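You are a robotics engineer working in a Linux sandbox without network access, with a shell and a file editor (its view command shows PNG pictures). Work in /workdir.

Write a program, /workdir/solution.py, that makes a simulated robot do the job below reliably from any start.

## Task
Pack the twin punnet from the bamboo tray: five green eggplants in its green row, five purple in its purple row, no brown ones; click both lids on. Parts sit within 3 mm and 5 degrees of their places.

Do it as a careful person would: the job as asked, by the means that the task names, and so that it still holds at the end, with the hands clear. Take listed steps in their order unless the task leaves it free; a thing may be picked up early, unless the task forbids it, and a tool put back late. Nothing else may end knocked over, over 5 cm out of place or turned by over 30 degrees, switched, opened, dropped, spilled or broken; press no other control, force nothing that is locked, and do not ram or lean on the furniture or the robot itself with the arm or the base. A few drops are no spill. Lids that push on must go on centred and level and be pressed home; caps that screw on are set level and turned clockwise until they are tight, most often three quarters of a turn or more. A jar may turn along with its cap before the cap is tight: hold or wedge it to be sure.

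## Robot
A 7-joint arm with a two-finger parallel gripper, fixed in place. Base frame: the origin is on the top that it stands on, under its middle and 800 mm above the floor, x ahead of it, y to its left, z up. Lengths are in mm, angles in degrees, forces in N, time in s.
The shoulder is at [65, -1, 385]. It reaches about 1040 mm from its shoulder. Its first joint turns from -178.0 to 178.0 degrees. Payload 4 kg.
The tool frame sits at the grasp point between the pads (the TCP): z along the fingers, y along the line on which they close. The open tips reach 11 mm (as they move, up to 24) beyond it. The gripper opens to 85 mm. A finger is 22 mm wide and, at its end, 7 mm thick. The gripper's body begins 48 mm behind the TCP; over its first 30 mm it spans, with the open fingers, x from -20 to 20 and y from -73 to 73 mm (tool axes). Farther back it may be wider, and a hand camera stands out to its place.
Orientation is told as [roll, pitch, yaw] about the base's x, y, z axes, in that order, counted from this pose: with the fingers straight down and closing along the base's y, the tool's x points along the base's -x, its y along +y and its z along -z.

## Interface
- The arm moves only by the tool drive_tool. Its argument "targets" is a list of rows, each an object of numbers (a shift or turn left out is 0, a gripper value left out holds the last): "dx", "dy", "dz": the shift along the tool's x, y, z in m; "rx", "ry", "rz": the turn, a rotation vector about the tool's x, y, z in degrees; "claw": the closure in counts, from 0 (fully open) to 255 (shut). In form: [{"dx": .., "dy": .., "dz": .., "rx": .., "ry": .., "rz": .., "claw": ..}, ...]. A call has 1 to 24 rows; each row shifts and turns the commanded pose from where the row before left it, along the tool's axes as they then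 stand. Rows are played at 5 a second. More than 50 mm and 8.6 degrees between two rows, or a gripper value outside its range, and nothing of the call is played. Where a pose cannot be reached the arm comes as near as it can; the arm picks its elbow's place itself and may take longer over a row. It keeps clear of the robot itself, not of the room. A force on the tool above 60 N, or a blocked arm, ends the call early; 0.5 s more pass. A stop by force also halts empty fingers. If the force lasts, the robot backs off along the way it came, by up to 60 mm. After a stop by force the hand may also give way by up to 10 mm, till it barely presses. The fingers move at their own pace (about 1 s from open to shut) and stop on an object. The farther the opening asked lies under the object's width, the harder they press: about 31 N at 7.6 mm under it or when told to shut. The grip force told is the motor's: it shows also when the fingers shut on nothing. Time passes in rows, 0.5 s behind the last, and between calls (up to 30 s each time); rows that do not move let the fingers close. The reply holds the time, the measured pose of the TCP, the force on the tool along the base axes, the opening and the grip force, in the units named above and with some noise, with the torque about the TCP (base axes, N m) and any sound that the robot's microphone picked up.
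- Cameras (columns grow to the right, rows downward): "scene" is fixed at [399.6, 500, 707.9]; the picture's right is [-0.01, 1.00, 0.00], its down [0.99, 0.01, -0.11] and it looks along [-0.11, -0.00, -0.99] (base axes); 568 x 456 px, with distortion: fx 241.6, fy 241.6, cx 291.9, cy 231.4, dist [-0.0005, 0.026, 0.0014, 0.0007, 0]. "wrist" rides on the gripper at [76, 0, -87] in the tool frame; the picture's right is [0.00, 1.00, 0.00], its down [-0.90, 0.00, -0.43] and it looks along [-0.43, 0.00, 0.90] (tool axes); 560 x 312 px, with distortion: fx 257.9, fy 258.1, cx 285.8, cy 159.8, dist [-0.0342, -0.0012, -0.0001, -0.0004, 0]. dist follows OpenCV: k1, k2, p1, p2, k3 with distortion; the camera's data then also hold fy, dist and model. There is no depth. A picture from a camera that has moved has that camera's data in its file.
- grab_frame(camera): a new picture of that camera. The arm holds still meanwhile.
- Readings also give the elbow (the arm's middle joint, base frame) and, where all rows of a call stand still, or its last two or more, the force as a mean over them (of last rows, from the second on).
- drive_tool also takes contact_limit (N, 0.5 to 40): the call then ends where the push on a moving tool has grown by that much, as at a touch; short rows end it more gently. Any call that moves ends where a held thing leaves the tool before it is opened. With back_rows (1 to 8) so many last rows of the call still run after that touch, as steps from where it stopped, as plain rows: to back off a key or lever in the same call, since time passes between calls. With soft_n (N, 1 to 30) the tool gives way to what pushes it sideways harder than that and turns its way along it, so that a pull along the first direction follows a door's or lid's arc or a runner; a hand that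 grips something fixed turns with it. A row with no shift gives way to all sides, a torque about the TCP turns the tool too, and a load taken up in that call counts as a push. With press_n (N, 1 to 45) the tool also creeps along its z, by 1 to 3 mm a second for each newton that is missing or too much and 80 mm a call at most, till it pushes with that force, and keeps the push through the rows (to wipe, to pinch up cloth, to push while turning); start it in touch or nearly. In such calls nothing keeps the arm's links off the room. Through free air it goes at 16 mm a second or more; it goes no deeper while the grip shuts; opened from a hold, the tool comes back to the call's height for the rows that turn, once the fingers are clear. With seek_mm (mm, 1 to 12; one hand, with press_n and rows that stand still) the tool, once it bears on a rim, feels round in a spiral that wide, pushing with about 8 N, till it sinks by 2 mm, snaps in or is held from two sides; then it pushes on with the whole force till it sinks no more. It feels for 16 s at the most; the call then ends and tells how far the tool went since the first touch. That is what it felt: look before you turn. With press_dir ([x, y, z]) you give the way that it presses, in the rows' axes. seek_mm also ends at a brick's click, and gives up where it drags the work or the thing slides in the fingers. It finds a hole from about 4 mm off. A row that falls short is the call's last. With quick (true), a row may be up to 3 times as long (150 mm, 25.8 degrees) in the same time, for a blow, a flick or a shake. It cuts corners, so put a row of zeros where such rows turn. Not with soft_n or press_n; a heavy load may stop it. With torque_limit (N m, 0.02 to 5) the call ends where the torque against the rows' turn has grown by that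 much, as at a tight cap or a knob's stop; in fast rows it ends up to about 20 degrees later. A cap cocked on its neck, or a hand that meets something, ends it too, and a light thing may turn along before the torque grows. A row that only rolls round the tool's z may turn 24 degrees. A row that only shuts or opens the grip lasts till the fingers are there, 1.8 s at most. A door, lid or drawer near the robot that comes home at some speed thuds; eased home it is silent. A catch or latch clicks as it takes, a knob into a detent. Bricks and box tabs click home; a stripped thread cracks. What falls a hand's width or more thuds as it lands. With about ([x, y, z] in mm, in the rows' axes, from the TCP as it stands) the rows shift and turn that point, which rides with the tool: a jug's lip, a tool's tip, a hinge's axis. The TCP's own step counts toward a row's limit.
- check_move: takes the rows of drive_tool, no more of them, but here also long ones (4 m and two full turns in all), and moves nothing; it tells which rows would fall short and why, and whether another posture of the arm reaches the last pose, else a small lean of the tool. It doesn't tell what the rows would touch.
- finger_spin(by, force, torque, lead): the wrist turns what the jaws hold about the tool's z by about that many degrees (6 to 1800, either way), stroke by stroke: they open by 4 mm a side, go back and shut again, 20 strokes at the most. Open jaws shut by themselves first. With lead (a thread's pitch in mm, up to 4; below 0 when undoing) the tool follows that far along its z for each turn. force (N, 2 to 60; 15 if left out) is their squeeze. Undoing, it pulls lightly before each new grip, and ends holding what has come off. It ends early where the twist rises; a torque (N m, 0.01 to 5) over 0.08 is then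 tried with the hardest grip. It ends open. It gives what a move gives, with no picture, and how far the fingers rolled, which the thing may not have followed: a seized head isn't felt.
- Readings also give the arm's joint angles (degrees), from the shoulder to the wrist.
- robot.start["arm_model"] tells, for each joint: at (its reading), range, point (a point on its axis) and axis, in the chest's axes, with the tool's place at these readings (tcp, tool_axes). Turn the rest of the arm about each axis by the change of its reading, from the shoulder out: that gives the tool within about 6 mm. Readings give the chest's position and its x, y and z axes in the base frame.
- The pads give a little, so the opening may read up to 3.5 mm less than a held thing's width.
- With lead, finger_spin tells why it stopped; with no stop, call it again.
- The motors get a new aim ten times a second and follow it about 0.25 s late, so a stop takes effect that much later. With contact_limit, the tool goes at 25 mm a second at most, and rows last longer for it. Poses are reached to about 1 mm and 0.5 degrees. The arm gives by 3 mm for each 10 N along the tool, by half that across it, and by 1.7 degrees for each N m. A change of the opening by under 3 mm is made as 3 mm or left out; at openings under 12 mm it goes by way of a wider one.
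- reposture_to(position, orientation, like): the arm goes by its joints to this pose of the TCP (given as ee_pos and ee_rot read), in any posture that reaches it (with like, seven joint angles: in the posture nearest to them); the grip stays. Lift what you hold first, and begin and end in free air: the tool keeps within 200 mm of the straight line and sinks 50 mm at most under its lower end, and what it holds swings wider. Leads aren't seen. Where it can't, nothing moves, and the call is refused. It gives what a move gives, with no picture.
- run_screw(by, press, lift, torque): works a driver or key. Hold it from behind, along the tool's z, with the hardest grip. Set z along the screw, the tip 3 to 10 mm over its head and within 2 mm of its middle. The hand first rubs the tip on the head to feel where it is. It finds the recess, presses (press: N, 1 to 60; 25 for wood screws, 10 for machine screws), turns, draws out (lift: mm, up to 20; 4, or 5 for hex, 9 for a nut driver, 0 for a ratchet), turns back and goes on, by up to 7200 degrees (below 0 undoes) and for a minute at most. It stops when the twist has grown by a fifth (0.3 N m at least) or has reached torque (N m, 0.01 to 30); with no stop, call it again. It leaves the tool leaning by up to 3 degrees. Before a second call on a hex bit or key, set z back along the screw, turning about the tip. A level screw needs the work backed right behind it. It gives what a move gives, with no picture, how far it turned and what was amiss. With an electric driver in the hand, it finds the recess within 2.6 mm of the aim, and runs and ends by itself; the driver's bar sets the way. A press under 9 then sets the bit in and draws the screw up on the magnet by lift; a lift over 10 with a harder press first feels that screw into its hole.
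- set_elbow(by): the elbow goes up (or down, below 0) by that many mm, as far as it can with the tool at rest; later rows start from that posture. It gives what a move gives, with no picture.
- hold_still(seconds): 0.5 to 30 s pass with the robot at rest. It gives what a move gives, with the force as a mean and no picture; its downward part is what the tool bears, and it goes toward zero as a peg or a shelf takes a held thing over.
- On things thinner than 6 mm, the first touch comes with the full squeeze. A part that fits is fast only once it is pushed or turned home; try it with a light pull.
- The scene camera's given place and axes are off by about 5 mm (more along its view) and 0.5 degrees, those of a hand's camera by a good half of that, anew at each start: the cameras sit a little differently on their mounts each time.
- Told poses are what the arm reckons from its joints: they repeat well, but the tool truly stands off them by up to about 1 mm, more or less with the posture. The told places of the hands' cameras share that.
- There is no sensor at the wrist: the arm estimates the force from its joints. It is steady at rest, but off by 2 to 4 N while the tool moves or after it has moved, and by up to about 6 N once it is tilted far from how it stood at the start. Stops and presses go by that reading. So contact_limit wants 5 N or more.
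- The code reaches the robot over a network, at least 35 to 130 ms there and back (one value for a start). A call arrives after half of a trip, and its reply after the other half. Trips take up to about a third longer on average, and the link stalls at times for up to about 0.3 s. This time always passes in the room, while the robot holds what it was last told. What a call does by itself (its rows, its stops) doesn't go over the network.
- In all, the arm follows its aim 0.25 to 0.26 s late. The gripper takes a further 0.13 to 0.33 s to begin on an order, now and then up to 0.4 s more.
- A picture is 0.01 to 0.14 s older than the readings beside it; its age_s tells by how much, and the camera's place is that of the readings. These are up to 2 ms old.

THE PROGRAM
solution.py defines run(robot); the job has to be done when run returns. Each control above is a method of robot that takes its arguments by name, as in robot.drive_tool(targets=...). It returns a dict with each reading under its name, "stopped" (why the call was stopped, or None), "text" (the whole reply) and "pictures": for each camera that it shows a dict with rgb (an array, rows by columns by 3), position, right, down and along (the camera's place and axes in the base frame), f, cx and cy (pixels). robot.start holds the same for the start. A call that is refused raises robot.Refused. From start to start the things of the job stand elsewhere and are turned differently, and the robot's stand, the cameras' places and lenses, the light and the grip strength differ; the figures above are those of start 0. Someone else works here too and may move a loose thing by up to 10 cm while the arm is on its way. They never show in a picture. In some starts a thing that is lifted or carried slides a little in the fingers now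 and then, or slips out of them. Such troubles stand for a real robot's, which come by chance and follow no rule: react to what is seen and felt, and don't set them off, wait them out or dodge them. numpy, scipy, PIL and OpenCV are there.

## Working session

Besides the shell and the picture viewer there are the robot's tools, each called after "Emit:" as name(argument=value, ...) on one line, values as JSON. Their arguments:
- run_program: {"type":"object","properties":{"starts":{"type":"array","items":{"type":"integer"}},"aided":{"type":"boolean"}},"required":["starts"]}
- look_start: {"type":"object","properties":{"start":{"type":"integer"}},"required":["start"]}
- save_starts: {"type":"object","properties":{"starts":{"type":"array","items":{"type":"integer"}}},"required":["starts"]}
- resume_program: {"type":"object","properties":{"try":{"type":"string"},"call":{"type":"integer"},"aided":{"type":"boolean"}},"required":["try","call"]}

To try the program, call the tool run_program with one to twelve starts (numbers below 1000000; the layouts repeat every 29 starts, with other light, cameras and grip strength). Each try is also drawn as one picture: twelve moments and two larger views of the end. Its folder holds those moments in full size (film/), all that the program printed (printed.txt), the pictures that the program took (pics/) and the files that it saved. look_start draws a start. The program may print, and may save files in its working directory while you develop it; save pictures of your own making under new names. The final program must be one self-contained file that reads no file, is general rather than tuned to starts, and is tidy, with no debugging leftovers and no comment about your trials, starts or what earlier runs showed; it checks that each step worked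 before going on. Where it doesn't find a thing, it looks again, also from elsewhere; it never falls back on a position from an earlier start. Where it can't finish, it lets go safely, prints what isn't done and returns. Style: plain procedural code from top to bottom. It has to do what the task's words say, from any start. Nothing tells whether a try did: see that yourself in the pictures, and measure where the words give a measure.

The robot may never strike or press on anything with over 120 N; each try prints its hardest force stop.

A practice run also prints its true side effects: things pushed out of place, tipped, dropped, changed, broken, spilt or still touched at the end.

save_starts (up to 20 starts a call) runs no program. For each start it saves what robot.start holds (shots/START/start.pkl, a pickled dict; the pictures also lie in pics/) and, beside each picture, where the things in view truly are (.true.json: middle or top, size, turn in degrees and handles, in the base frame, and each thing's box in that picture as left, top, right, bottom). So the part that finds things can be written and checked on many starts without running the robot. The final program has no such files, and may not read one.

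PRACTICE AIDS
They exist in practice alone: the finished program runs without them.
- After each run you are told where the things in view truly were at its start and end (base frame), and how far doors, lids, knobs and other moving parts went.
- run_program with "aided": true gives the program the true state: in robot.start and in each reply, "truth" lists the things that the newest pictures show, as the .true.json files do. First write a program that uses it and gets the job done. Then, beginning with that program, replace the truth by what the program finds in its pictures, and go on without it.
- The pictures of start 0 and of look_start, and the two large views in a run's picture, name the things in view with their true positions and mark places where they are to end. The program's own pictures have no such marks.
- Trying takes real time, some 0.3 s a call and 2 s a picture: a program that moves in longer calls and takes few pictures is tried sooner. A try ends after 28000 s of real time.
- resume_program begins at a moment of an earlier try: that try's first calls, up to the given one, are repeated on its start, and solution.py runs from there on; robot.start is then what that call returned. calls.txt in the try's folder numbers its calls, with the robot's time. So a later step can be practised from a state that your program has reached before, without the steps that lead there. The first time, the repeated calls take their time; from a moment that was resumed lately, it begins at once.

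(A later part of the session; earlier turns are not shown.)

Emit:
run_program(starts=[182,183,188,191,197,198,205,209], aided=true)

```text
start 182: the program ran to its end; ended at 635 s after 477 calls; force stops 0; side effects: none; picture: runs/043_start182/film.png
truly, at the start (base frame, mm): trimmed eggplant middle [810.0, 99.0, 24.0], turned -40.0 degrees; trimmed eggplant middle [756.0, 106.0, 24.0], turned 100.0 degrees; trimmed eggplant middle [699.0, 110.0, 24.0], turned -74.0 degrees; trimmed eggplant middle [751.0, 47.0, 24.0], turned -5.0 degrees; trimmed eggplant middle [693.0, 53.0, 24.0], turned -14.0 degrees; trimmed eggplant middle [801.0, -22.0, 24.0], turned -155.0 degrees; trimmed eggplant middle [744.0, -13.0, 24.0], turned -101.0 degrees; trimmed eggplant middle [683.0, -8.0, 24.0], turned 72.0 degrees; trimmed eggplant middle [736.0, -69.0, 24.0], turned 145.0 degrees; trimmed eggplant middle [680.0, -63.0, 24.0], turned 171.0 degrees; punnet lid middle [434.0, 15.0, 21.0], turned 179.0 degrees; punnet lid middle [303.0, 42.0, 21.0], turned 154.0 degrees; twin punnet middle [553.0, 17.0, 18.0], turned -180.0 degrees; bamboo tray middle [745.0, 16.0, 8.0], turned 174.0 degrees; spoiled eggplant middle [808.0, 39.0, 24.0], turned 93.0 degrees; spoiled eggplant middle [793.0, -77.0, 24.0], turned 122.0 degrees
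truly, at the end (base frame, mm): trimmed eggplant middle [585.0, 99.0, 31.0], turned 43.0 degrees; trimmed eggplant middle [528.0, 61.0, 31.0], turned 100.0 degrees; trimmed eggplant middle [584.0, -27.0, 31.0], turned -75.0 degrees; trimmed eggplant middle [522.0, 16.0, 31.0], turned -6.0 degrees; trimmed eggplant middle [586.0, -69.0, 31.0], turned -14.0 degrees; trimmed eggplant middle [522.0, 102.0, 31.0], turned -64.0 degrees; trimmed eggplant middle [585.0, 59.0, 31.0], turned -102.0 degrees; trimmed eggplant middle [524.0, -26.0, 31.0], turned 72.0 degrees; trimmed eggplant middle [586.0, 17.0, 31.0], turned 147.0 degrees; trimmed eggplant middle [521.0, -70.0, 31.0], turned 171.0 degrees; punnet lid middle [585.0, 17.0, 39.0], turned -180.0 degrees; punnet lid middle [523.0, 17.0, 39.0], turned -180.0 degrees; twin punnet middle [554.0, 17.0, 18.0], turned -180.0 degrees; bamboo tray middle [745.0, 16.0, 8.0], turned 174.0 degrees; spoiled eggplant middle [808.0, 39.0, 24.0], turned 93.0 degrees; spoiled eggplant middle [793.0, -77.0, 24.0], turned 122.0 degrees
truly, parts that move: scale needle turns from -60 (shut) to 410 (open) degrees: -0 at the start, -0 to -0 on the way, -0 at the end

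start 183: the program ran to its end; ended at 606 s after 454 calls; force stops 0; side effects: none; picture: runs/043_start183/film.png
truly, at the start (base frame, mm): trimmed eggplant middle [546.0, 595.0, 24.0], turned 12.0 degrees; trimmed eggplant middle [507.0, 556.0, 24.0], turned 152.0 degrees; trimmed eggplant middle [467.0, 515.0, 24.0], turned -23.0 degrees; trimmed eggplant middle [549.0, 516.0, 24.0], turned 46.0 degrees; trimmed eggplant middle [509.0, 474.0, 24.0], turned 38.0 degrees; trimmed eggplant middle [635.0, 513.0, 24.0], turned -103.0 degrees; trimmed eggplant middle [592.0, 473.0, 24.0], turned -50.0 degrees; trimmed eggplant middle [550.0, 429.0, 24.0], turned 124.0 degrees; trimmed eggplant middle [631.0, 433.0, 24.0], turned -163.0 degrees; trimmed eggplant middle [591.0, 392.0, 24.0], turned -137.0 degrees; punnet lid middle [343.0, 259.0, 21.0], turned -132.0 degrees; punnet lid middle [327.0, 134.0, 21.0], turned -145.0 degrees; twin punnet middle [414.0, 368.0, 18.0], turned -135.0 degrees
truly, at the end (base frame, mm): trimmed eggplant middle [378.0, 451.0, 31.0], turned 96.0 degrees; trimmed eggplant middle [394.0, 347.0, 31.0], turned 151.0 degrees; trimmed eggplant middle [498.0, 329.0, 31.0], turned -23.0 degrees; trimmed eggplant middle [364.0, 376.0, 31.0], turned 46.0 degrees; trimmed eggplant middle [468.0, 360.0, 31.0], turned 38.0 degrees; trimmed eggplant middle [334.0, 407.0, 31.0], turned -10.0 degrees; trimmed eggplant middle [408.0, 420.0, 31.0], turned -52.0 degrees; trimmed eggplant middle [453.0, 286.0, 31.0], turned 125.0 degrees; trimmed eggplant middle [437.0, 390.0, 31.0], turned -163.0 degrees; trimmed eggplant middle [423.0, 316.0, 31.0], turned -137.0 degrees; punnet lid middle [436.0, 391.0, 39.0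], turned 45.0 degrees; punnet lid middle [392.0, 347.0, 39.0], turned -135.0 degrees; twin punnet middle [414.0, 369.0, 18.0], turned -135.0 degrees; bamboo tray middle [570.0, 493.0, 8.0], turned -135.0 degrees; spoiled eggplant middle [591.0, 556.0, 24.0], turned 145.0 degrees; spoiled eggplant middle [673.0, 472.0, 24.0], turned 174.0 degrees
truly, parts that move: scale needle turns from -60 (shut) to 410 (open) degrees: -0 at the start, -0 to -0 on the way, -0 at the end

start 188: the program ran to its end; ended at 784 s after 567 calls; force stops 1, the hardest at 72 N; side effects: none; picture: runs/043_start188/film.png
truly, at the start (base frame, mm): trimmed eggplant middle [776.0, 120.0, 24.0], turned -36.0 degrees; trimmed eggplant middle [721.0, 123.0, 24.0], turned 103.0 degrees; trimmed eggplant middle [664.0, 124.0, 24.0], turned -71.0 degrees; trimmed eggplant middle [720.0, 64.0, 24.0], turned -2.0 degrees; trimmed eggplant middle [662.0, 67.0, 24.0], turned -10.0 degrees; trimmed eggplant middle [774.0, -2.0, 24.0], turned -151.0 degrees; trimmed eggplant middle [717.0, 4.0, 24.0], turned -98.0 degrees; trimmed eggplant middle [655.0, 5.0, 24.0], turned 76.0 degrees; trimmed eggplant middle [712.0, -52.0, 24.0], turned 149.0 degrees; trimmed eggplant middle [655.0, -50.0, 24.0], turned 175.0 degrees; punnet lid middle [365.0, 95.0, 21.0], turned -180.0 degrees; punnet lid middle [250.0, 31.0, 21.0], turned 180.0 degrees; scale bowl middle [370.0, -460.0, 212.0], turned 180.0 degrees; twin punnet middle [503.0, 67.0, 18.0], turned 180.0 degrees; red carrier bag middle [665.0, -378.0, 22.0]; dial scale middle [370.0, -460.0, 83.0], turned 180.0 degrees
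truly, at the end (base frame, mm): trimmed eggplant middle [543.0, 153.0, 37.0], turned 57.0 degrees; trimmed eggplant middle [490.0, 110.0, 33.0], turned 89.0 degrees; trimmed eggplant middle [541.0, 22.0, 37.0], turned -68.0 degrees; trimmed eggplant middle [480.0, 67.0, 33.0], turned -6.0 degrees; trimmed eggplant middle [545.0, -13.0, 37.0], turned 7.0 degrees; trimmed eggplant middle [483.0, 153.0, 33.0], turned -155.0 degrees; trimmed eggplant middle [542.0, 111.0, 37.0], turned -97.0 degrees; trimmed eggplant middle [488.0, -13.0, 33.0], turned 79.0 degrees; trimmed eggplant middle [543.0, 68.0, 37.0], turned 160.0 degrees; trimmed eggplant middle [482.0, 22.0, 33.0], turned -179.0 degrees; punnet lid middle [542.0, 67.0, 49.0], turned 1.0 degrees; punnet lid middle [250.0, 31.0, 21.0], turned 180.0 degrees; twin punnet middle [517.0, 67.0, 21.0], turned -179.0 degrees; bamboo tray middle [716.0, 33.0, 8.0], turned 177.0 degrees; spoiled eggplant middle [777.0, 60.0, 24.0], turned 97.0 degrees; spoiled eggplant middle [770.0, -57.0, 24.0], turned 126.0 degrees
truly, parts that move: dial scale cradle slides from -2 (shut) to 16 (open) mm: -0 at the start, -0 to -0 on the way, -0 at the end; zero screw turns from -150 (shut) to 150 (open) degrees: 0 at the start, 0 to 0 on the way, 0 at the end
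Stopped: a lid could not be put on
Not done: the green row's lid is not clicked on.
Not done: the purple row's lid is not clicked on.

start 191: the program ran to its end; ended at 590 s after 457 calls; force stops 0; side effects: none; picture: runs/043_start191/film.png
truly, at the start (base frame, mm): trimmed eggplant middle [494.0, 526.0, 24.0], turned 11.0 degrees; trimmed eggplant middle [454.0, 488.0, 24.0], turned 150.0 degrees; trimmed eggplant middle [414.0, 448.0, 24.0], turned -24.0 degrees; trimmed eggplant middle [496.0, 447.0, 24.0], turned 45.0 degrees; trimmed eggplant middle [455.0, 407.0, 24.0], turned 37.0 degrees; trimmed eggplant middle [582.0, 442.0, 24.0], turned -104.0 degrees; trimmed eggplant middle [538.0, 404.0, 24.0], turned -51.0 degrees; trimmed eggplant middle [495.0, 360.0, 24.0], turned 123.0 degrees; trimmed eggplant middle [576.0, 362.0, 24.0], turned -164.0 degrees; trimmed eggplant middle [536.0, 322.0, 24.0], turned -138.0 degrees; punnet lid middle [259.0, 211.0, 21.0], turned -139.0 degrees; punnet lid middle [206.0, 86.0, 21.0], turned -112.0 degrees; twin punnet middle [344.0, 297.0, 18.0], turned -135.0 degrees
truly, at the end (base frame, mm): trimmed eggplant middle [306.0, 381.0, 31.0], turned 10.0 degrees; trimmed eggplant middle [323.0, 277.0, 31.0], turned 150.0 degrees; trimmed eggplant middle [395.0, 288.0, 31.0], turned -25.0 degrees; trimmed eggplant middle [293.0, 307.0, 31.0], turned 45.0 degrees; trimmed eggplant middle [426.0, 260.0, 31.0], turned 36.0 degrees; trimmed eggplant middle [263.0, 338.0, 31.0], turned -106.0 degrees; trimmed eggplant middle [335.0, 350.0, 31.0], turned -51.0 degrees; trimmed eggplant middle [382.0, 217.0, 31.0], turned 123.0 degrees; trimmed eggplant middle [366.0, 320.0, 31.0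], turned -165.0 degrees; trimmed eggplant middle [352.0, 246.0, 31.0], turned -139.0 degrees; punnet lid middle [366.0, 320.0, 39.0], turned -135.0 degrees; punnet lid middle [322.0, 276.0, 39.0], turned -135.0 degrees; twin punnet middle [344.0, 298.0, 18.0], turned -135.0 degrees; bamboo tray middle [516.0, 424.0, 8.0], turned -136.0 degrees; spoiled eggplant middle [539.0, 486.0, 24.0], turned 144.0 degrees; spoiled eggplant middle [619.0, 401.0, 24.0], turned 173.0 degrees
truly, parts that move: scale needle turns from -60 (shut) to 410 (open) degrees: -0 at the start, -0 to -0 on the way, -0 at the end; dial scale cradle slides from -2 (shut) to 16 (open) mm: -0 at the start, -0 to -0 on the way, -0 at the end

start 197: the program ran to its end; ended at 735 s after 508 calls; force stops 0; side effects: none; picture: runs/043_start197/film.png
truly, at the start (base frame, mm): trimmed eggplant middle [778.0, 104.0, 24.0], turned -35.0 degrees; trimmed eggplant middle [722.0, 106.0, 24.0], turned 105.0 degrees; trimmed eggplant middle [665.0, 106.0, 24.0], turned -70.0 degrees; trimmed eggplant middle [722.0, 47.0, 24.0], turned -1.0 degrees; trimmed eggplant middle [664.0, 48.0, 24.0], turned -9.0 degrees; trimmed eggplant middle [778.0, -18.0, 24.0], turned -150.0 degrees; trimmed eggplant middle [721.0, -13.0, 24.0], turned -97.0 degrees; trimmed eggplant middle [659.0, -13.0, 24.0], turned 77.0 degrees; trimmed eggplant middle [717.0, -69.0, 24.0], turned 150.0 degrees; trimmed eggplant middle [660.0, -68.0, 24.0], turned 176.0 degrees; punnet lid middle [376.0, 41.0, 21.0], turned 176.0 degrees; punnet lid middle [247.0, 58.0, 21.0], turned -178.0 degrees
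truly, at the end (base frame, mm): trimmed eggplant middle [535.0, 152.0, 31.0], turned 47.0 degrees; trimmed eggplant middle [472.0, 67.0, 31.0], turned 105.0 degrees; trimmed eggplant middle [534.0, 23.0, 31.0], turned -70.0 degrees; trimmed eggplant middle [473.0, 110.0, 31.0], turned -1.0 degrees; trimmed eggplant middle [534.0, -18.0, 31.0], turned -9.0 degrees; trimmed eggplant middle [471.0, 151.0, 31.0], turned -59.0 degrees; trimmed eggplant middle [535.0, 110.0, 31.0], turned -98.0 degrees; trimmed eggplant middle [473.0, -19.0, 31.0], turned 77.0 degrees; trimmed eggplant middle [534.0, 67.0, 31.0], turned 150.0 degrees; trimmed eggplant middle [473.0, 26.0, 31.0], turned 176.0 degrees; punnet lid middle [412.0, 129.0, 27.0], turned -177.0 degrees; punnet lid middle [355.0, 42.0, 21.0], turned -180.0 degrees; twin punnet middle [503.0, 67.0, 18.0], turned -180.0 degrees; bamboo tray middle [719.0, 16.0, 8.0], turned 179.0 degrees
Stopped: a lid could not be put on
Not done: the green row's lid is not clicked on.
Not done: the purple row's lid is not clicked on.

start 198: the program ran to its end; ended at 516 s after 407 calls; force stops 0; side effects: none; picture: runs/043_start198/film.png
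truly, at the start (base frame, mm): trimmed eggplant middle [488.0, 565.0, 24.0], turned 17.0 degrees; trimmed eggplant middle [453.0, 523.0, 24.0], turned 157.0 degrees; trimmed eggplant middle [418.0, 478.0, 24.0], turned -17.0 degrees; trimmed eggplant middle [500.0, 487.0, 24.0], turned 52.0 degrees; trimmed eggplant middle [463.0, 442.0, 24.0], turned 44.0 degrees; trimmed eggplant middle [585.0, 492.0, 24.0], turned -98.0 degrees; trimmed eggplant middle [546.0, 449.0, 24.0], turned -44.0 degrees; trimmed eggplant middle [509.0, 400.0, 24.0], turned 129.0 degrees; trimmed eggplant middle [589.0, 412.0, 24.0], turned -158.0 degrees; trimmed eggplant middle [553.0, 368.0, 24.0], turned -132.0 degrees; punnet lid middle [294.0, 231.0, 21.0], turned -132.0 degrees; punnet lid middle [217.0, 172.0, 21.0], turned -131.0 degrees; twin punnet middle [379.0, 332.0, 18.0], turned -135.0 degrees
truly, at the end (base frame, mm): trimmed eggplant middle [342.0, 415.0, 31.0], turned 18.0 degrees; trimmed eggplant middle [357.0, 311.0, 31.0], turned 156.0 degrees; trimmed eggplant middle [461.0, 296.0, 31.0], turned -18.0 degrees; trimmed eggplant middle [327.0, 338.0, 31.0], turned 53.0 degrees; trimmed eggplant middle [432.0, 325.0, 31.0], turned 44.0 degrees; trimmed eggplant middle [295.0, 369.0, 31.0], turned -5.0 degrees; trimmed eggplant middle [402.0, 356.0, 31.0], turned -45.0 degrees; trimmed eggplant middle [414.0, 250.0, 31.0], turned 129.0 degrees; trimmed eggplant middle [372.0, 384.0, 31.0], turned -158.0 degrees; trimmed eggplant middle [388.0, 281.0, 31.0], turned -132.0 degrees; punnet lid middle [386.0, 337.0, 51.0], turned -134.0 degrees; punnet lid middle [217.0, 172.0, 21.0], turned -131.0 degrees; twin punnet middle [379.0, 333.0, 18.0], turned -135.0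 degrees; bamboo tray middle [522.0, 466.0, 8.0], turned -129.0 degrees; spoiled eggplant middle [627.0, 456.0, 24.0], turned 179.0 degrees; spoiled eggplant middle [537.0, 531.0, 24.0], turned 150.0 degrees
Stopped: a lid could not be put on
Not done: the green row's lid is not clicked on.
Not done: the purple row's lid is not clicked on.

start 205: the program ran to its end; ended at 683 s after 508 calls; force stops 0; side effects: none; picture: runs/043_start205/film.png
truly, at the start (base frame, mm): trimmed eggplant middle [767.0, 55.0, 24.0], turned -39.0 degrees; trimmed eggplant middle [712.0, 61.0, 24.0], turned 101.0 degrees; trimmed eggplant middle [655.0, 64.0, 24.0], turned -74.0 degrees; trimmed eggplant middle [708.0, 2.0, 24.0], turned -5.0 degrees; trimmed eggplant middle [650.0, 7.0, 24.0], turned -13.0 degrees; trimmed eggplant middle [760.0, -66.0, 24.0], turned -154.0 degrees; trimmed eggplant middle [703.0, -58.0, 24.0], turned -101.0 degrees; trimmed eggplant middle [641.0, -54.0, 24.0], turned 73.0 degrees; trimmed eggplant middle [695.0, -114.0, 24.0], turned 146.0 degrees; trimmed eggplant middle [639.0, -109.0, 24.0], turned 172.0 degrees; punnet lid middle [372.0, -58.0, 21.0], turned 180.0 degrees; punnet lid middle [273.0, -47.0, 21.0], turned 174.0 degrees; twin punnet middle [503.0, -33.0, 18.0], turned 180.0 degrees; bamboo tray middle [703.0, -29.0, 8.0], turned 175.0 degrees; spoiled eggplant middle [766.0, -5.0, 24.0], turned 94.0 degrees
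truly, at the end (base frame, mm): trimmed eggplant middle [534.0, 50.0, 31.0], turned -39.0 degrees; trimmed eggplant middle [473.0, 9.0, 31.0], turned 101.0 degrees; trimmed eggplant middle [534.0, -76.0, 31.0], turned -73.0 degrees; trimmed eggplant middle [473.0, -34.0, 31.0], turned -5.0 degrees; trimmed eggplant middle [534.0, -119.0, 31.0], turned -13.0 degrees; trimmed eggplant middle [472.0, 52.0, 31.0], turned -154.0 degrees; trimmed eggplant middle [535.0, 8.0, 31.0], turned -102.0 degrees; trimmed eggplant middle [473.0, -76.0, 31.0], turned 73.0 degrees; trimmed eggplant middle [535.0, -34.0, 31.0], turned 147.0 degrees; trimmed eggplant middle [472.0, -118.0, 31.0], turned 172.0 degrees; punnet lid middle [535.0, -34.0, 39.0], turned 180.0 degrees; punnet lid middle [473.0, -34.0, 39.0], turned 0.0 degrees; twin punnet middle [504.0, -34.0, 18.0], turned 180.0 degrees; bamboo tray middle [703.0, -29.0, 8.0], turned 175.0 degrees; spoiled eggplant middle [753.0, -121.0, 24.0], turned 123.0 degrees; spoiled eggplant middle [766.0, -5.0, 24.0], turned 94.0 degrees
truly, parts that move: dial scale cradle slides from -2 (shut) to 16 (open) mm: -0 at the start, -0 to -0 on the way, -0 at the end

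start 209: the program ran to its end; ended at 529 s after 416 calls; force stops 0; side effects: none; picture: runs/043_start209/film.png
truly, at the start (base frame, mm): trimmed eggplant middle [503.0, 592.0, 24.0], turned 7.0 degrees; trimmed eggplant middle [461.0, 556.0, 24.0], turned 147.0 degrees; trimmed eggplant middle [418.0, 518.0, 24.0], turned -27.0 degrees; trimmed eggplant middle [500.0, 512.0, 24.0], turned 42.0 degrees; trimmed eggplant middle [456.0, 474.0, 24.0], turned 34.0 degrees; trimmed eggplant middle [585.0, 503.0, 24.0], turned -108.0 degrees; trimmed eggplant middle [540.0, 467.0, 24.0], turned -54.0 degrees; trimmed eggplant middle [494.0, 425.0, 24.0], turned 119.0 degrees; trimmed eggplant middle [575.0, 423.0, 24.0], turned -168.0 degrees; trimmed eggplant middle [533.0, 385.0, 24.0], turned -142.0 degrees; punnet lid middle [293.0, 235.0, 21.0], turned -134.0 degrees; punnet lid middle [245.0, 107.0, 21.0], turned -139.0 degrees; twin punnet middle [379.0, 332.0, 18.0], turned -135.0 degrees; bamboo tray middle [519.0, 488.0, 8.0], turned -139.0 degrees; spoiled eggplant middle [545.0, 549.0, 24.0], turned 140.0 degrees; spoiled eggplant middle [620.0, 459.0, 24.0], turned 169.0 degrees
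truly, at the end (base frame, mm): trimmed eggplant middle [342.0, 415.0, 31.0], turned 90.0 degrees; trimmed eggplant middle [326.0, 342.0, 31.0], turned 147.0 degrees; trimmed eggplant middle [430.0, 326.0, 31.0], turned -26.0 degrees; trimmed eggplant middle [355.0, 309.0, 31.0], turned 42.0 degrees; trimmed eggplant middle [461.0, 296.0, 31.0], turned 33.0 degrees; trimmed eggplant middle [299.0, 373.0, 31.0], turned -18.0 degrees; trimmed eggplant middle [370.0, 386.0, 31.0], turned -55.0 degrees; trimmed eggplant middle [391.0, 285.0, 31.0], turned 121.0 degrees; trimmed eggplant middle [401.0, 356.0, 31.0], turned -167.0 degrees; trimmed eggplant middle [416.0, 252.0, 31.0], turned -142.0 degrees; punnet lid middle [401.0, 355.0, 39.0], turned -135.0 degrees; punnet lid middle [357.0, 311.0, 39.0], turned 45.0 degrees; twin punnet middle [379.0, 333.0, 18.0], turned -135.0 degrees; bamboo tray middle [519.0, 488.0, 8.0], turned -139.0 degrees; spoiled eggplant middle [620.0, 459.0, 24.0], turned 169.0 degrees; spoiled eggplant middle [545.0, 549.0, 24.0], turned 140.0 degrees
truly, parts that move: dial scale cradle slides from -2 (shut) to 16 (open) mm: -0 at the start, -0 to -0 on the way, -0 at the end
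```

```bash
cd /workdir && cat dev/p1.py
```

```text
"""Pack the twin punnet with five green and five purple eggplants and click both lids on.

Lengths are in mm, angles in degrees, forces in N. The table top is z = 0. In the punnet's
own frame x points across the rows, toward the green one, and y runs along them.
"""
from types import SimpleNamespace

import cv2
import numpy as np
from scipy.ndimage import gaussian_filter1d, map_coordinates
from scipy.optimize import least_squares, minimize
from scipy.spatial.transform import Rotation

UP = np.array([0.0, 0.0, 1.0])
CIRCLE = np.array([(np.cos(angle), np.sin(angle), 0.0) for angle in np.radians(np.arange(0, 360, 5))])
GREEN, PURPLE = 1, -1
COLOUR_NAME = {GREEN: "green", PURPLE: "purple"}

# The hand (in the tool's axes), the arm's reach and the plate that it stands on.
FINGERS_DOWN = np.diag([-1.0, 1.0, -1.0])
CAMERA_PLACE = np.array([76.2, 0.0, -86.2])
CAMERA_SLANT = 25.5
TIP_REACH = 22.7
FINGERTIPS = np.array([(x, y, TIP_REACH) for x in (-11, 11) for y in (-23.5, 23.5)])
WRIST_LENGTH = 309.5
SHOULDER = np.array([60.0, 0.0, 385.0])
WRIST_NEAREST, WRIST_FARTHEST = 250.0, 718.0
OPEN = 85.0
ABOVE_THINGS = 100.0
STAND_PLATE = np.array([(-95.0, -145.0, 55.0), (115.0, 218.0, 92.0)])
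HAND_HULL = np.array([(x * half_x, y * half_y, z) for x in (-1, 1) for y in (-1, 0, 1) for half_x, half_y, z in
                      ((11, 42, 20), (11, 44, 0), (14, 56, -15), (20, 66, -32), (20, 73, -48), (45, 73, -78))]
                     + [(100, y, -80) for y in (-45, 0, 45)], float)
OPEN_FINGERS_IN_PICTURE = (
    [(163, 192), (196, 192), (198, 240), (165, 312), (0, 312), (0, 285), (105, 258)],
    [(375, 192), (408, 192), (465, 258), (560, 285), (560, 312), (405, 312), (372, 240)])

# The punnet and the wooden frame that holds it.
FRAME_OUTER, FRAME_INNER, FRAME_TOP = (70.2, 123.8), (60.6, 114.8), 15.2
ROW_OFFSET, CELL_PITCH = 31.0, 42.5

# An eggplant: its radius, the height of its body's middle where it can stand, and how the hand holds it.
EGG_RADIUS = 16.4
EGG_ON_TABLE, EGG_ON_TRAY, EGG_IN_CELL, EGG_ON_PUNNET = 18.0, 23.0, 30.0, 36.0
EGG_OPENING, EGG_GRIP, EGG_IN_HAND = 48.0, 28.0, 21.0
TURN_IN_CELL = np.array([7.5, 26.0, 20.0])

# A lid, with the sticker in the middle of its top.
LID_WIDTH, LID_LENGTH, LID_HEIGHT, LID_SEATED_TOP = 52.8, 223.0, 41.0, 59.0
STICKER_RADIUS = 18.2
LID_OPENING, LID_TIGHT_OPENING = 68.0, 56.0
LID_TOUCH, LID_SQUEEZE = 1.3, 4.8
LID_GRIP_DEPTH = 10.0


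# ---------------------------------------------------------------- geometry

def turn(axis, degrees):
    return Rotation.from_euler(axis, degrees, degrees=True).as_matrix()


def spin(vector):
    return Rotation.from_rotvec(vector, degrees=True).as_matrix()


def wrap(angle, period=360.0):
    return (angle + period / 2) % period - period / 2


def unit(vector):
    return vector / np.linalg.norm(vector, axis=-1, keepdims=True)


def at_height(point, z):
    return np.array([point[0], point[1], z], float)


def apart(a, b):
    return float(np.hypot(a[0] - b[0], a[1] - b[1]))


def tilt_of(axis):
    return np.degrees(np.arccos(np.clip(axis[2], -1, 1)))


def bearing(point):
    """The direction of a point as seen from the shoulder."""
    return np.degrees(np.arctan2(point[1] - SHOULDER[1], point[0] - SHOULDER[0]))


def placed(pose, points):
    """Points of a thing that stands at pose = (x, y, yaw), in the base frame."""
    return np.asarray(points, float) @ turn("z", pose[2]).T + at_height(pose, 0.0)


def relative(pose, points):
    """Points of the base frame, in the frame of a thing at pose = (x, y, yaw)."""
    return (np.asarray(points, float) - at_height(pose, 0.0)) @ turn("z", pose[2])


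def meeting_point(origins, rays):
    """Where rays come closest, and by how much they miss that point."""
    across = [np.eye(3) - np.outer(ray, ray) for ray in rays]
    point = np.linalg.solve(sum(across), sum(a @ origin for a, origin in zip(across, origins)))
    return point, max(np.linalg.norm(a @ (point - origin)) for a, origin in zip(across, origins))


def grid(xs, ys, z=0.0):
    x, y = np.meshgrid(xs, ys)
    return np.stack([x, y, np.full(x.shape, float(z))], -1)


# ---------------------------------------------------------------- cameras

def make_view(picture, mount=np.zeros(6), fingers_open=False):
    """A picture with its camera, corrected by the mount's shift and turn."""
    u, _, v = np.linalg.svd(np.array([picture["right"], picture["down"], picture["along"]]).T)
    rgb = np.asarray(picture["rgb"], np.float32)
    free = np.ones(rgb.shape[:2], np.uint8)
    if fingers_open:
        cv2.fillPoly(free, [np.array(outline) for outline in OPEN_FINGERS_IN_PICTURE], 0)
        free = cv2.erode(free, np.ones((21, 21), np.uint8))
    lens = np.array([[picture["f"], 0, picture["cx"]],
                     [0, picture.get("fy", picture["f"]), picture["cy"]], [0, 0, 1.0]])
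    r, g, b = shades = np.log(cv2.GaussianBlur(rgb, (0, 0), 0.8) + 14.0).transpose(2, 0, 1)
    tints = {GREEN: np.minimum(g - r, g - b), PURPLE: np.minimum(b - g, r - g + 0.15),
             "yellow": np.minimum(r, g) - b - 3 * np.maximum(np.abs(r - g - 0.05) - 0.08, 0)}
    view = SimpleNamespace(rgb=rgb, shades=shades, tints=tints, free=free.astype(np.float32), lens=lens,
                           dist=np.array(picture.get("dist", np.zeros(5)), float),
                           told_axes=u @ v, told_place=np.array(picture["position"], float))
    return remount(view, mount)


def remount(view, mount):
    view.axes = view.told_axes @ spin(mount[3:])
    view.place = view.told_place + view.told_axes @ mount[:3]
    return view


def project(view, points):
    """Pixels of points; what lies behind or far beside the camera comes out off the picture."""
    q = (points - view.place) @ view.axes
    depth = np.maximum(q[..., 2], 1e-3)
    x, y = np.clip(q[..., 0] / depth, -2, 2), np.clip(q[..., 1] / depth, -2, 2)
    k1, k2, p1, p2, k3 = view.dist
    r2 = x * x + y * y
    gain = np.maximum(1 + r2 * (k1 + r2 * (k2 + r2 * k3)), 0.7)
    bent = np.stack([x * gain + 2 * p1 * x * y + p2 * (r2 + 2 * x * x),
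                     y * gain + p1 * (r2 + 2 * y * y) + 2 * p2 * x * y], -1)
    return bent * view.lens.diagonal()[:2] + view.lens[:2, 2]


def ray_of(view, pixel):
    flat = cv2.undistortPoints(np.array([[pixel]], float), view.lens, view.dist).ravel()
    return unit(view.axes @ [flat[0], flat[1], 1.0])


def on_level(origin, ray, z):
    return origin + ray * (z - origin[2]) / min(ray[2], -1e-3)


def behind_stand(view, points):
    """Tells which of these points the stand's plate hides from the camera, or nearly so."""
    faces = np.array([(corner - points) / (view.place - points + 1e-9) for corner in STAND_PLATE + [[-4], [4]]])
    return np.maximum(faces.min(0).max(-1), 0) < faces.max(0).min(-1)


def in_sight(view, point):
    in_picture = np.all(np.abs(project(view, point) - view.lens[:2, 2]) < view.lens[:2, 2] - 35)
    return in_picture and not behind_stand(view, point)


def sample(image, pixels, outside=0.0):
    return map_coordinates(image, [pixels[..., 1], pixels[..., 0]], order=1, cval=outside)


def peak_offset(values, index):
    """Where between the samples the peak at index lies, row by row."""
    rows = np.arange(len(values))
    a, b, c = values[rows, index - 1], values[rows, index], values[rows, index + 1]
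    return np.clip(0.5 * (a - c) / np.minimum(a - 2 * b + c, -1e-9), -1, 1)


# ---------------------------------------------------------------- seeing the punnet

def spot_punnet(view, centre, radius, cell=5.0):
    """The punnet's rough pose from its green and purple floors, and how well they match."""
    green, purple = (np.clip((view.tints[c] - 0.08) / 0.2, 0, 1) for c in (GREEN, PURPLE))
    span = np.arange(-radius, radius + 1, cell)
    ground = grid(centre[0] + span, centre[1] + span, 19.0)
    pixels = project(view, ground)
    maps = [sample(image, pixels) for image in (green, purple)]
    patch = grid(*[np.arange(-140, 141, cell)] * 2)
    best_score, best = -1.0, None
    for yaw in range(0, 360, 6):
        local = relative((0, 0, yaw), patch)
        scores = []
        for colour, image in zip((GREEN, PURPLE), maps):
            across, along = np.abs(local[..., 0] - colour * ROW_OFFSET), np.abs(local[..., 1])
            bar = (across < 17) & (along < 102)
            rim = (across < 45) & (along < 130) & ~((across < 26) & (along < 110))
            scores.append(cv2.filter2D(image, -1, bar / bar.sum() - rim / rim.sum()))
        score = np.minimum(*scores)
        if score.max() > best_score:
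            best_score = float(score.max())
            best = np.r_[ground.reshape(-1, 3)[score.argmax(), :2], yaw]

    floor = grid(np.linspace(-21, 21, 15), np.linspace(-106, 106, 40), 19.0)

    def mismatch(pose):
        return -sum(sample(image, project(view, placed(pose, floor + [c * ROW_OFFSET, 0, 0]))).mean()
                    for c, image in ((GREEN, green), (PURPLE, purple)))

    simplex = np.vstack([best, best + 3 * np.eye(3)])
    pose = minimize(mismatch, best, method="Nelder-Mead",
                    options=dict(initial_simplex=simplex, xatol=0.1, fatol=1e-4)).x
    return pose, best_score


def frame_outline():
    """Points on the edges of the frame's top, their outward normals, and which are inner."""
    points, normals, inner = [], [], []
    for is_inner, (half_x, half_y) in enumerate((FRAME_OUTER, FRAME_INNER)):
        for side in (-1, 1):
            for y in np.linspace(6 - half_y, half_y - 6, 40):
                points.append((side * half_x, y, FRAME_TOP))
                normals.append((side, 0, 0))
            for x in np.linspace(6 - half_x, half_x - 6, 22):
                points.append((x, side * half_y, FRAME_TOP))
                normals.append((0, side, 0))
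        inner += [bool(is_inner)] * (len(points) - len(inner))
    return np.array(points), np.array(normals, float), np.array(inner)


def frame_edges(view, pose, reach):
    """The frame's edges within reach pixels of where pose puts them."""
    points, normals, inner = frame_outline()
    world = placed(pose, points)
    outward = normals @ turn("z", pose[2]).T
    pixels = project(view, world)
    along = unit(project(view, world + np.cross(outward, UP)) - pixels + 1e-9)
    across = np.stack([along[:, 1], -along[:, 0]], 1)
    across *= np.sign(((project(view, world + outward) - pixels) * across).sum(1))[:, None]
    steps = np.arange(-reach - 3, reach + 3.01, 0.25)
    lines = pixels[:, None] + steps[None, :, None] * across[:, None]

    def brightening(image):
        profile = sum(sample(image, lines + side * along[:, None]) for side in (-1.5, 0, 1.5)) / 3
        return 4 * gaussian_filter1d(profile, 3, axis=1, order=1)[:, 12:-12]

    red, blue = brightening(view.rgb[..., 0]), brightening(view.rgb[..., 2])
    slope = np.where(inner[:, None], red * (red > 1.15 * blue), blue * (blue > 1.15 * red))
    index = slope.argmax(1)
    inside = np.clip(index, 1, slope.shape[1] - 2)
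    shift = steps[12:-12][inside] + 0.25 * peak_offset(slope, inside)
    sight = view.place - world
    facing = (sight * outward).sum(1) / sight[:, 2]
    good = (index == inside) & (slope.max(1) > 6) & (sample(view.free, lines).min(1) > 0.99)
    good &= np.where(inner, facing > -0.25, facing < -0.03)
    return points[good], (pixels + shift[:, None] * across)[good], across[good]


def fit_frame(views, pose):
    """From views of several sides: the frame's pose, the camera's mount error and the edge points per view."""
    guess = np.r_[np.zeros(6), pose]
    for reach in (8, 8, 5, 3, 2, 2):
        edges = [frame_edges(remount(view, guess[:6]), guess[6:], reach) for view in views]

        def misses(x):
            out = [((project(remount(view, x[:6]), placed(x[6:], points)) - pixels) * across).sum(1)
                   for view, (points, pixels, across) in zip(views, edges)]
            return np.concatenate(out)

        def costs(x):
            scaled = misses(x) / max(0.4, reach / 6)
            return np.r_[np.sign(scaled) * np.sqrt(np.log1p(scaled ** 2)), x[:3] / 3, x[3:6] / 0.25]

        guess = least_squares(costs, guess).x
    support = np.mean([np.mean(np.abs(misses(guess)) < 0.7) * len(e[0]) for e in edges])
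    return guess[6:], guess[:6], support


def frame_shift(view, pose):
    """How far from pose this one view shows the frame; what it shows beside it is off by the same."""
    shift = np.zeros(3)
    for reach in (5, 2):
        points, pixels, across = frame_edges(view, pose + at_height(shift, 0), reach)

        def misses(x):
            return np.r_[((project(view, placed(pose, points) + x) - pixels) * across).sum(1), 0.7 * x]

        shift = least_squares(misses, shift, loss="cauchy", f_scale=0.5).x
    return at_height(shift, 0)


# ---------------------------------------------------------------- seeing eggplants

def outline_egg(view, middle, slack, colour=None):
    """Fit a ball's outline within slack mm of middle.

    With a colour, the outline is where that tint ends; without, it is any change of shade,
    as against a cell's floor. The calyx hides parts of it, so the fit is by vote.
    Returns the ray through the ball's middle and the share of the outline that shows.
    """
    if colour is None:
        images = view.shades
    else:
        images = [np.clip(view.tints[colour], -0.1 if colour == GREEN else -0.3, 0.35)]
    distance = np.linalg.norm(middle - view.place)
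    ahead = (middle - view.place) / distance
    right = unit(np.cross(view.axes[:, 1], ahead))
    plane = np.array([right, np.cross(ahead, right)])
    spokes = CIRCLE[:, :2]
    edge = max(0.8, 1.2 * distance / view.lens[0, 0])

    def step(flat, way):
        inner, outer = (project(view, middle + (flat + side * edge * way) @ plane) for side in (-1, 1))
        return np.nan_to_num([sample(image, inner, np.nan) - sample(image, outer, np.nan)
                              for image in images])

    def fall(flat):
        if colour is not None:
            return step(flat, spokes)[0]
        return (np.linalg.norm(step(flat, spokes), axis=0)
                - np.linalg.norm(step(flat, spokes[:, ::-1] * [1, -1]), axis=0))

    shifts = grid(*[np.arange(-slack, slack + 0.1, 0.75)] * 2)[..., :2].reshape(-1, 2)
    radii = EGG_RADIUS + np.array([-0.7, 0.0, 0.7])
    votes = [np.clip(fall(shifts[:, None] + radius * spokes), -0.05, 0.2).mean(1) for radius in radii]
    size, index = np.unravel_index(np.argmax(votes), (len(radii), len(shifts)))
    circle = np.r_[shifts[index], radii[size]]
    steps = np.arange(-2.5, 2.51, 0.25)
    for _ in range(2):
        falls = fall(circle[:2] + (circle[2] + steps)[:, None, None] * spokes).T
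        falls = gaussian_filter1d(falls, 1.5, axis=1, mode="nearest")
        index = falls.argmax(1)
        inside = np.clip(index, 1, len(steps) - 2)
        good = (index == inside) & (falls.max(1) > 0.08)
        if good.sum() < 8:
            return ahead, 0.0
        lengths = circle[2] + steps[inside] + 0.25 * peak_offset(falls, inside)
        rim = (circle[:2] + lengths[:, None] * spokes)[good]

        def misses(c):
            return np.r_[np.linalg.norm(rim - c[:2], axis=1) - c[2], 0.7 * (c[2] - EGG_RADIUS)]

        circle = least_squares(misses, circle, loss="cauchy", f_scale=0.6).x
    share = np.sum(np.abs(misses(circle)[:-1]) < 1.0) / len(spokes)
    return unit(middle + circle[:2] @ plane - view.place), share


def egg_axis(view, middle, colour):
    """The way an eggplant's stalk points, from the five-pointed calyx; and how well that matches.

    On a green one, a patch that is paler than the rest is the end opposite the calyx.
    """
    sight = unit(view.place - middle)
    flat = grid(*[np.arange(-70, 71, 3.0)] * 2).reshape(-1, 3)
    facing = Rotation.align_vectors([sight], [UP])[0].as_matrix()
    skin = (spin(flat[np.linalg.norm(flat, axis=1) < 68]) @ UP) @ facing.T
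    pixels = project(view, middle + EGG_RADIUS * skin)
    seen = sample(view.tints[colour], pixels)
    seen = np.clip(seen, *np.percentile(seen, (20, 65)))
    seen = unit(seen.mean() - seen)

    def misses(x):
        local = skin @ facing @ spin([x[0], x[1], 0])
        round_about = np.abs(wrap(np.degrees(np.arctan2(local[:, 1], local[:, 0])) - x[2], 72)) / 36
        edge = x[3] / (0.5 + 0.5 * round_about)
        star = np.tanh((edge - np.degrees(np.arccos(np.clip(local[:, 2], -1, 1)))) / 5)
        return np.r_[unit(star - star.mean() + 1e-9) - seen, (x[3] - 31) / 100]

    x, y, z = unit(np.maximum(seen, 0) @ skin) @ facing
    starts = [np.r_[np.degrees(np.arctan2([-y, x], z)), twist, 31] for twist in (0, 18, 36, 54)]
    fit = min((least_squares(misses, start, max_nfev=25) for start in starts), key=lambda fit: fit.cost)
    axis = facing @ spin([*fit.x[:2], 0]) @ UP
    light = sample(view.shades[1], pixels)[np.argsort(skin @ axis)]
    pale = colour == GREEN and np.median(light[-len(light) // 10:]) > np.median(light[:len(light) // 2])
    return -axis if pale else axis, 1 - fit.cost


def has_colour(view, middle, colour):
    """Tells whether the eggplant there is of this colour, however pale."""
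    return np.median(sample(view.tints[colour], project(view, middle + 13 * CIRCLE))) > -0.12


def lies_on_bamboo(view, middle):
    warmth = view.shades[0] - view.shades[2]
    return np.median(sample(warmth, project(view, at_height(middle, 5) + 24 * CIRCLE))) > 0.3


def spot_eggs(view, centre, radius, colour, least_share):
    """Rays through the eggplants of this colour within radius of centre, if enough of their outline shows."""
    span = np.arange(-radius, radius + 1, 2.0)
    ground = grid(centre[0] + span, centre[1] + span, EGG_ON_TRAY)
    reach = np.linalg.norm(grid(*[np.arange(-28, 29, 2.0)] * 2), axis=-1)
    body, rim = reach < EGG_RADIUS + 1, (reach > EGG_RADIUS + 4) & (reach < 28)
    image = sample(np.clip((view.tints[colour] - 0.04) / 0.15, 0, 1), project(view, ground))
    score = cv2.filter2D(image, -1, body / body.sum() - rim / rim.sum(), borderType=cv2.BORDER_CONSTANT)
    rays = []
    for _ in range(25):
        row, column = np.unravel_index(score.argmax(), score.shape)
        if score[row, column] < 0.1:
            break
        cv2.circle(score, (int(column), int(row)), 13, 0.0, -1)
        ray, share = outline_egg(view, ground[row, column], 6, colour)
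        if share > least_share:
            rays.append(ray)
    return rays


# ---------------------------------------------------------------- seeing lids

def sticker_ink(points, blur):
    """How dark the sticker's print is at these points of it: a ring and five dots."""
    def within(distance, radius):
        return 0.5 + 0.5 * np.tanh((radius - distance) / blur)

    x, y = np.abs(points[:, 0]), np.abs(points[:, 1])
    radius = np.hypot(x, y)
    dot = np.hypot(np.maximum(x, y) - 6.85, np.minimum(x, y))
    return within(dot, 3.0) + within(radius, 1.9) + within(radius, 13.85) - within(radius, 12.55)


def fit_sticker(views, middle, axes, moves, squash=1.0):
    """Fit the sticker's print in these views, starting from its middle and its lid's axes.

    moves lists what may change, in the lid's axes: 0 to 2 shifts, 3 to 5 turns.
    Returns the middle, the axes and how well the print matches, up to 1.
    """
    points = grid(*[np.arange(-16, 16.1, 0.5)] * 2).reshape(-1, 3)
    points = points[np.linalg.norm(points, axis=1) < 16]
    hidden = np.any([behind_stand(view, middle + points @ axes.T) for view in views], axis=0)
    if hidden.mean() < 0.7:
        points = points[~hidden]
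    pixel = np.mean([np.linalg.norm(middle - view.place) / view.lens[0, 0] for view in views])

    def moved(x):
        change = np.zeros(6)
        change[moves] = x
        return middle + axes @ change[:3], axes @ spin(change[3:])

    def misses(x, images, ink):
        centre, turned = moved(x)
        world = centre + points * [squash, 1, 1] @ turned.T
        seen = np.array([sample(image, project(view, world)) for view, image in zip(views, images)])
        return (unit(seen.mean(1, keepdims=True) - seen + 1e-9) - ink).ravel()

    x = np.zeros(len(moves))
    for extra in (1.6, 0.7, 0.25):
        images = [cv2.GaussianBlur(view.rgb[..., 0], (0, 0), max(extra / pixel, 0.4)) for view in views]
        ink = sticker_ink(points, 1.15 * np.hypot(extra, pixel))
        ink = unit(ink - ink.mean())
        fit = least_squares(lambda x: misses(x - 100, images, ink), x + 100, diff_step=5e-4, max_nfev=40)
        x = fit.x - 100
    return *moved(x), 1 - fit.cost / len(views)


def sticker_near(views, middle, axes, moves, squash=1.0):
    """Find a sticker within some cm of middle; gives its middle and its lid's axes, or None."""
    around = middle + grid(np.arange(-30, 31.0), np.arange(-45, 46.0)).reshape(-1, 3) @ axes.T
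    yellow = sample(views[0].tints["yellow"], project(views[0], around))
    if np.sum(yellow > 0.3) < 150:
        return None
    patch = around[yellow > 0.62 * yellow.max()].mean(0)
    fits = [fit_sticker(views, start, axes, moves, squash) for start in (middle, patch)]
    middle, axes, match = max(fits, key=lambda fit: fit[2])
    return (middle, axes) if match > 0.7 else None


def wall_evidence(view, middle, yaw):
    """How clearly the long edges of a lid show if it lies across yaw."""
    grey = np.log(view.rgb.sum(2) + 30)
    total = 0.0
    for side in (-1, 1):
        for z in (middle[2], middle[2] - LID_HEIGHT):
            strip = grid(side * LID_WIDTH / 2 + np.arange(-4, 4.1, 0.5), np.arange(-104, 105, 4.0), z)
            pixels = project(view, placed((middle[0], middle[1], yaw), strip))
            seen = sample(view.free, pixels).min(1) > 0.99
            if seen.sum() > 12:
                profile = sample(grey, pixels[seen])
                total += np.abs(np.median(profile[:, 4:] - profile[:, :-4], axis=0)).max()
    return total


def spot_stickers(view):
    """The lids' stickers in view, as (middle, yaw up to quarter turns)."""
    yellow = (view.tints["yellow"] > 0.52).astype(np.uint8)
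    count, _, stats, _ = cv2.connectedComponentsWithStats(
        cv2.morphologyEx(yellow, cv2.MORPH_CLOSE, np.ones((7, 7), np.uint8)))
    found = []
    for left, top, width, height, _ in stats[1:count]:
        middle = on_level(view.place, ray_of(view, (left + (width - 1) / 2, top + (height - 1) / 2)), LID_HEIGHT)
        size = max(width, height) * ((middle - view.place) @ view.axes[:, 2]) / view.lens[0, 0]
        if not 0.6 < size / (2 * STICKER_RADIUS) < 1.7:
            continue
        fits = [fit_sticker([view], middle, turn("z", yaw), [0, 1, 2, 5]) for yaw in (0, 30, 60)]
        middle, axes, match = max(fits, key=lambda fit: fit[2])
        if match > 0.55:
            found.append((middle, np.degrees(np.arctan2(axes[1, 0], axes[0, 0]))))
    return found


def pale_slopes(view, ground):
    """How the shade changes along x and y of this level grid, wherever only the pale table shows."""
    pixels = project(view, ground)
    grey, warmth = sample(view.shades[1], pixels), sample(view.shades[0] - view.shades[2], pixels)
    seen = sample(view.free, pixels) > 0.99
    pale = seen & (grey > np.percentile(grey[seen], 70) - 0.35) & (warmth < np.median(warmth[seen]) + 0.15)
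    pale = cv2.erode(pale.astype(np.uint8), np.ones((5, 5), np.uint8))
    return np.stack(np.gradient(grey)[::-1], -1) * pale[..., None]


def spot_tipped_lid(views, centre, stickers):
    """A lid on its back or side, from the four edges of its upper face, as (middle, yaw), or None."""
    span = np.arange(-260, 261, 2.0)
    patch = grid(*[np.arange(-120, 121, 2.0)] * 2)
    best_score, best = 0.57, None
    for width, height in ((LID_WIDTH, LID_HEIGHT), (LID_HEIGHT, LID_WIDTH)):
        ground = grid(centre[0] + span, centre[1] + span, height)
        slopes = np.array([pale_slopes(view, ground) for view in views])
        bare = np.all([np.linalg.norm((ground - middle)[..., :2], axis=-1) > 35 for middle in stickers], axis=0)
        half = (width / 2, LID_LENGTH / 2)
        for yaw in range(0, 180, 2):
            steep = np.abs(slopes @ turn("z", yaw)[:2, :2])
            edges = np.clip((steep - steep[..., ::-1]) / 0.015, 0, 1).mean(0)
            local = relative((0, 0, yaw), patch)
            lines = [(axis, np.exp(-((local[..., axis] - side * half[axis]) / 2.5) ** 2)
                      * (np.abs(local[..., 1 - axis]) < half[1 - axis])) for axis in (0, 1) for side in (-1, 1)]
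            shown = [cv2.filter2D(edges[..., axis], -1, line / line.sum()) + 0.05 for axis, line in lines]
            score = bare * np.prod(shown, axis=0) ** 0.25
            if score.max() > best_score:
                best_score, best = score.max(), (ground.reshape(-1, 3)[score.argmax()], yaw)
    log("tipped", best_score, best)  #DEV
    return best
```

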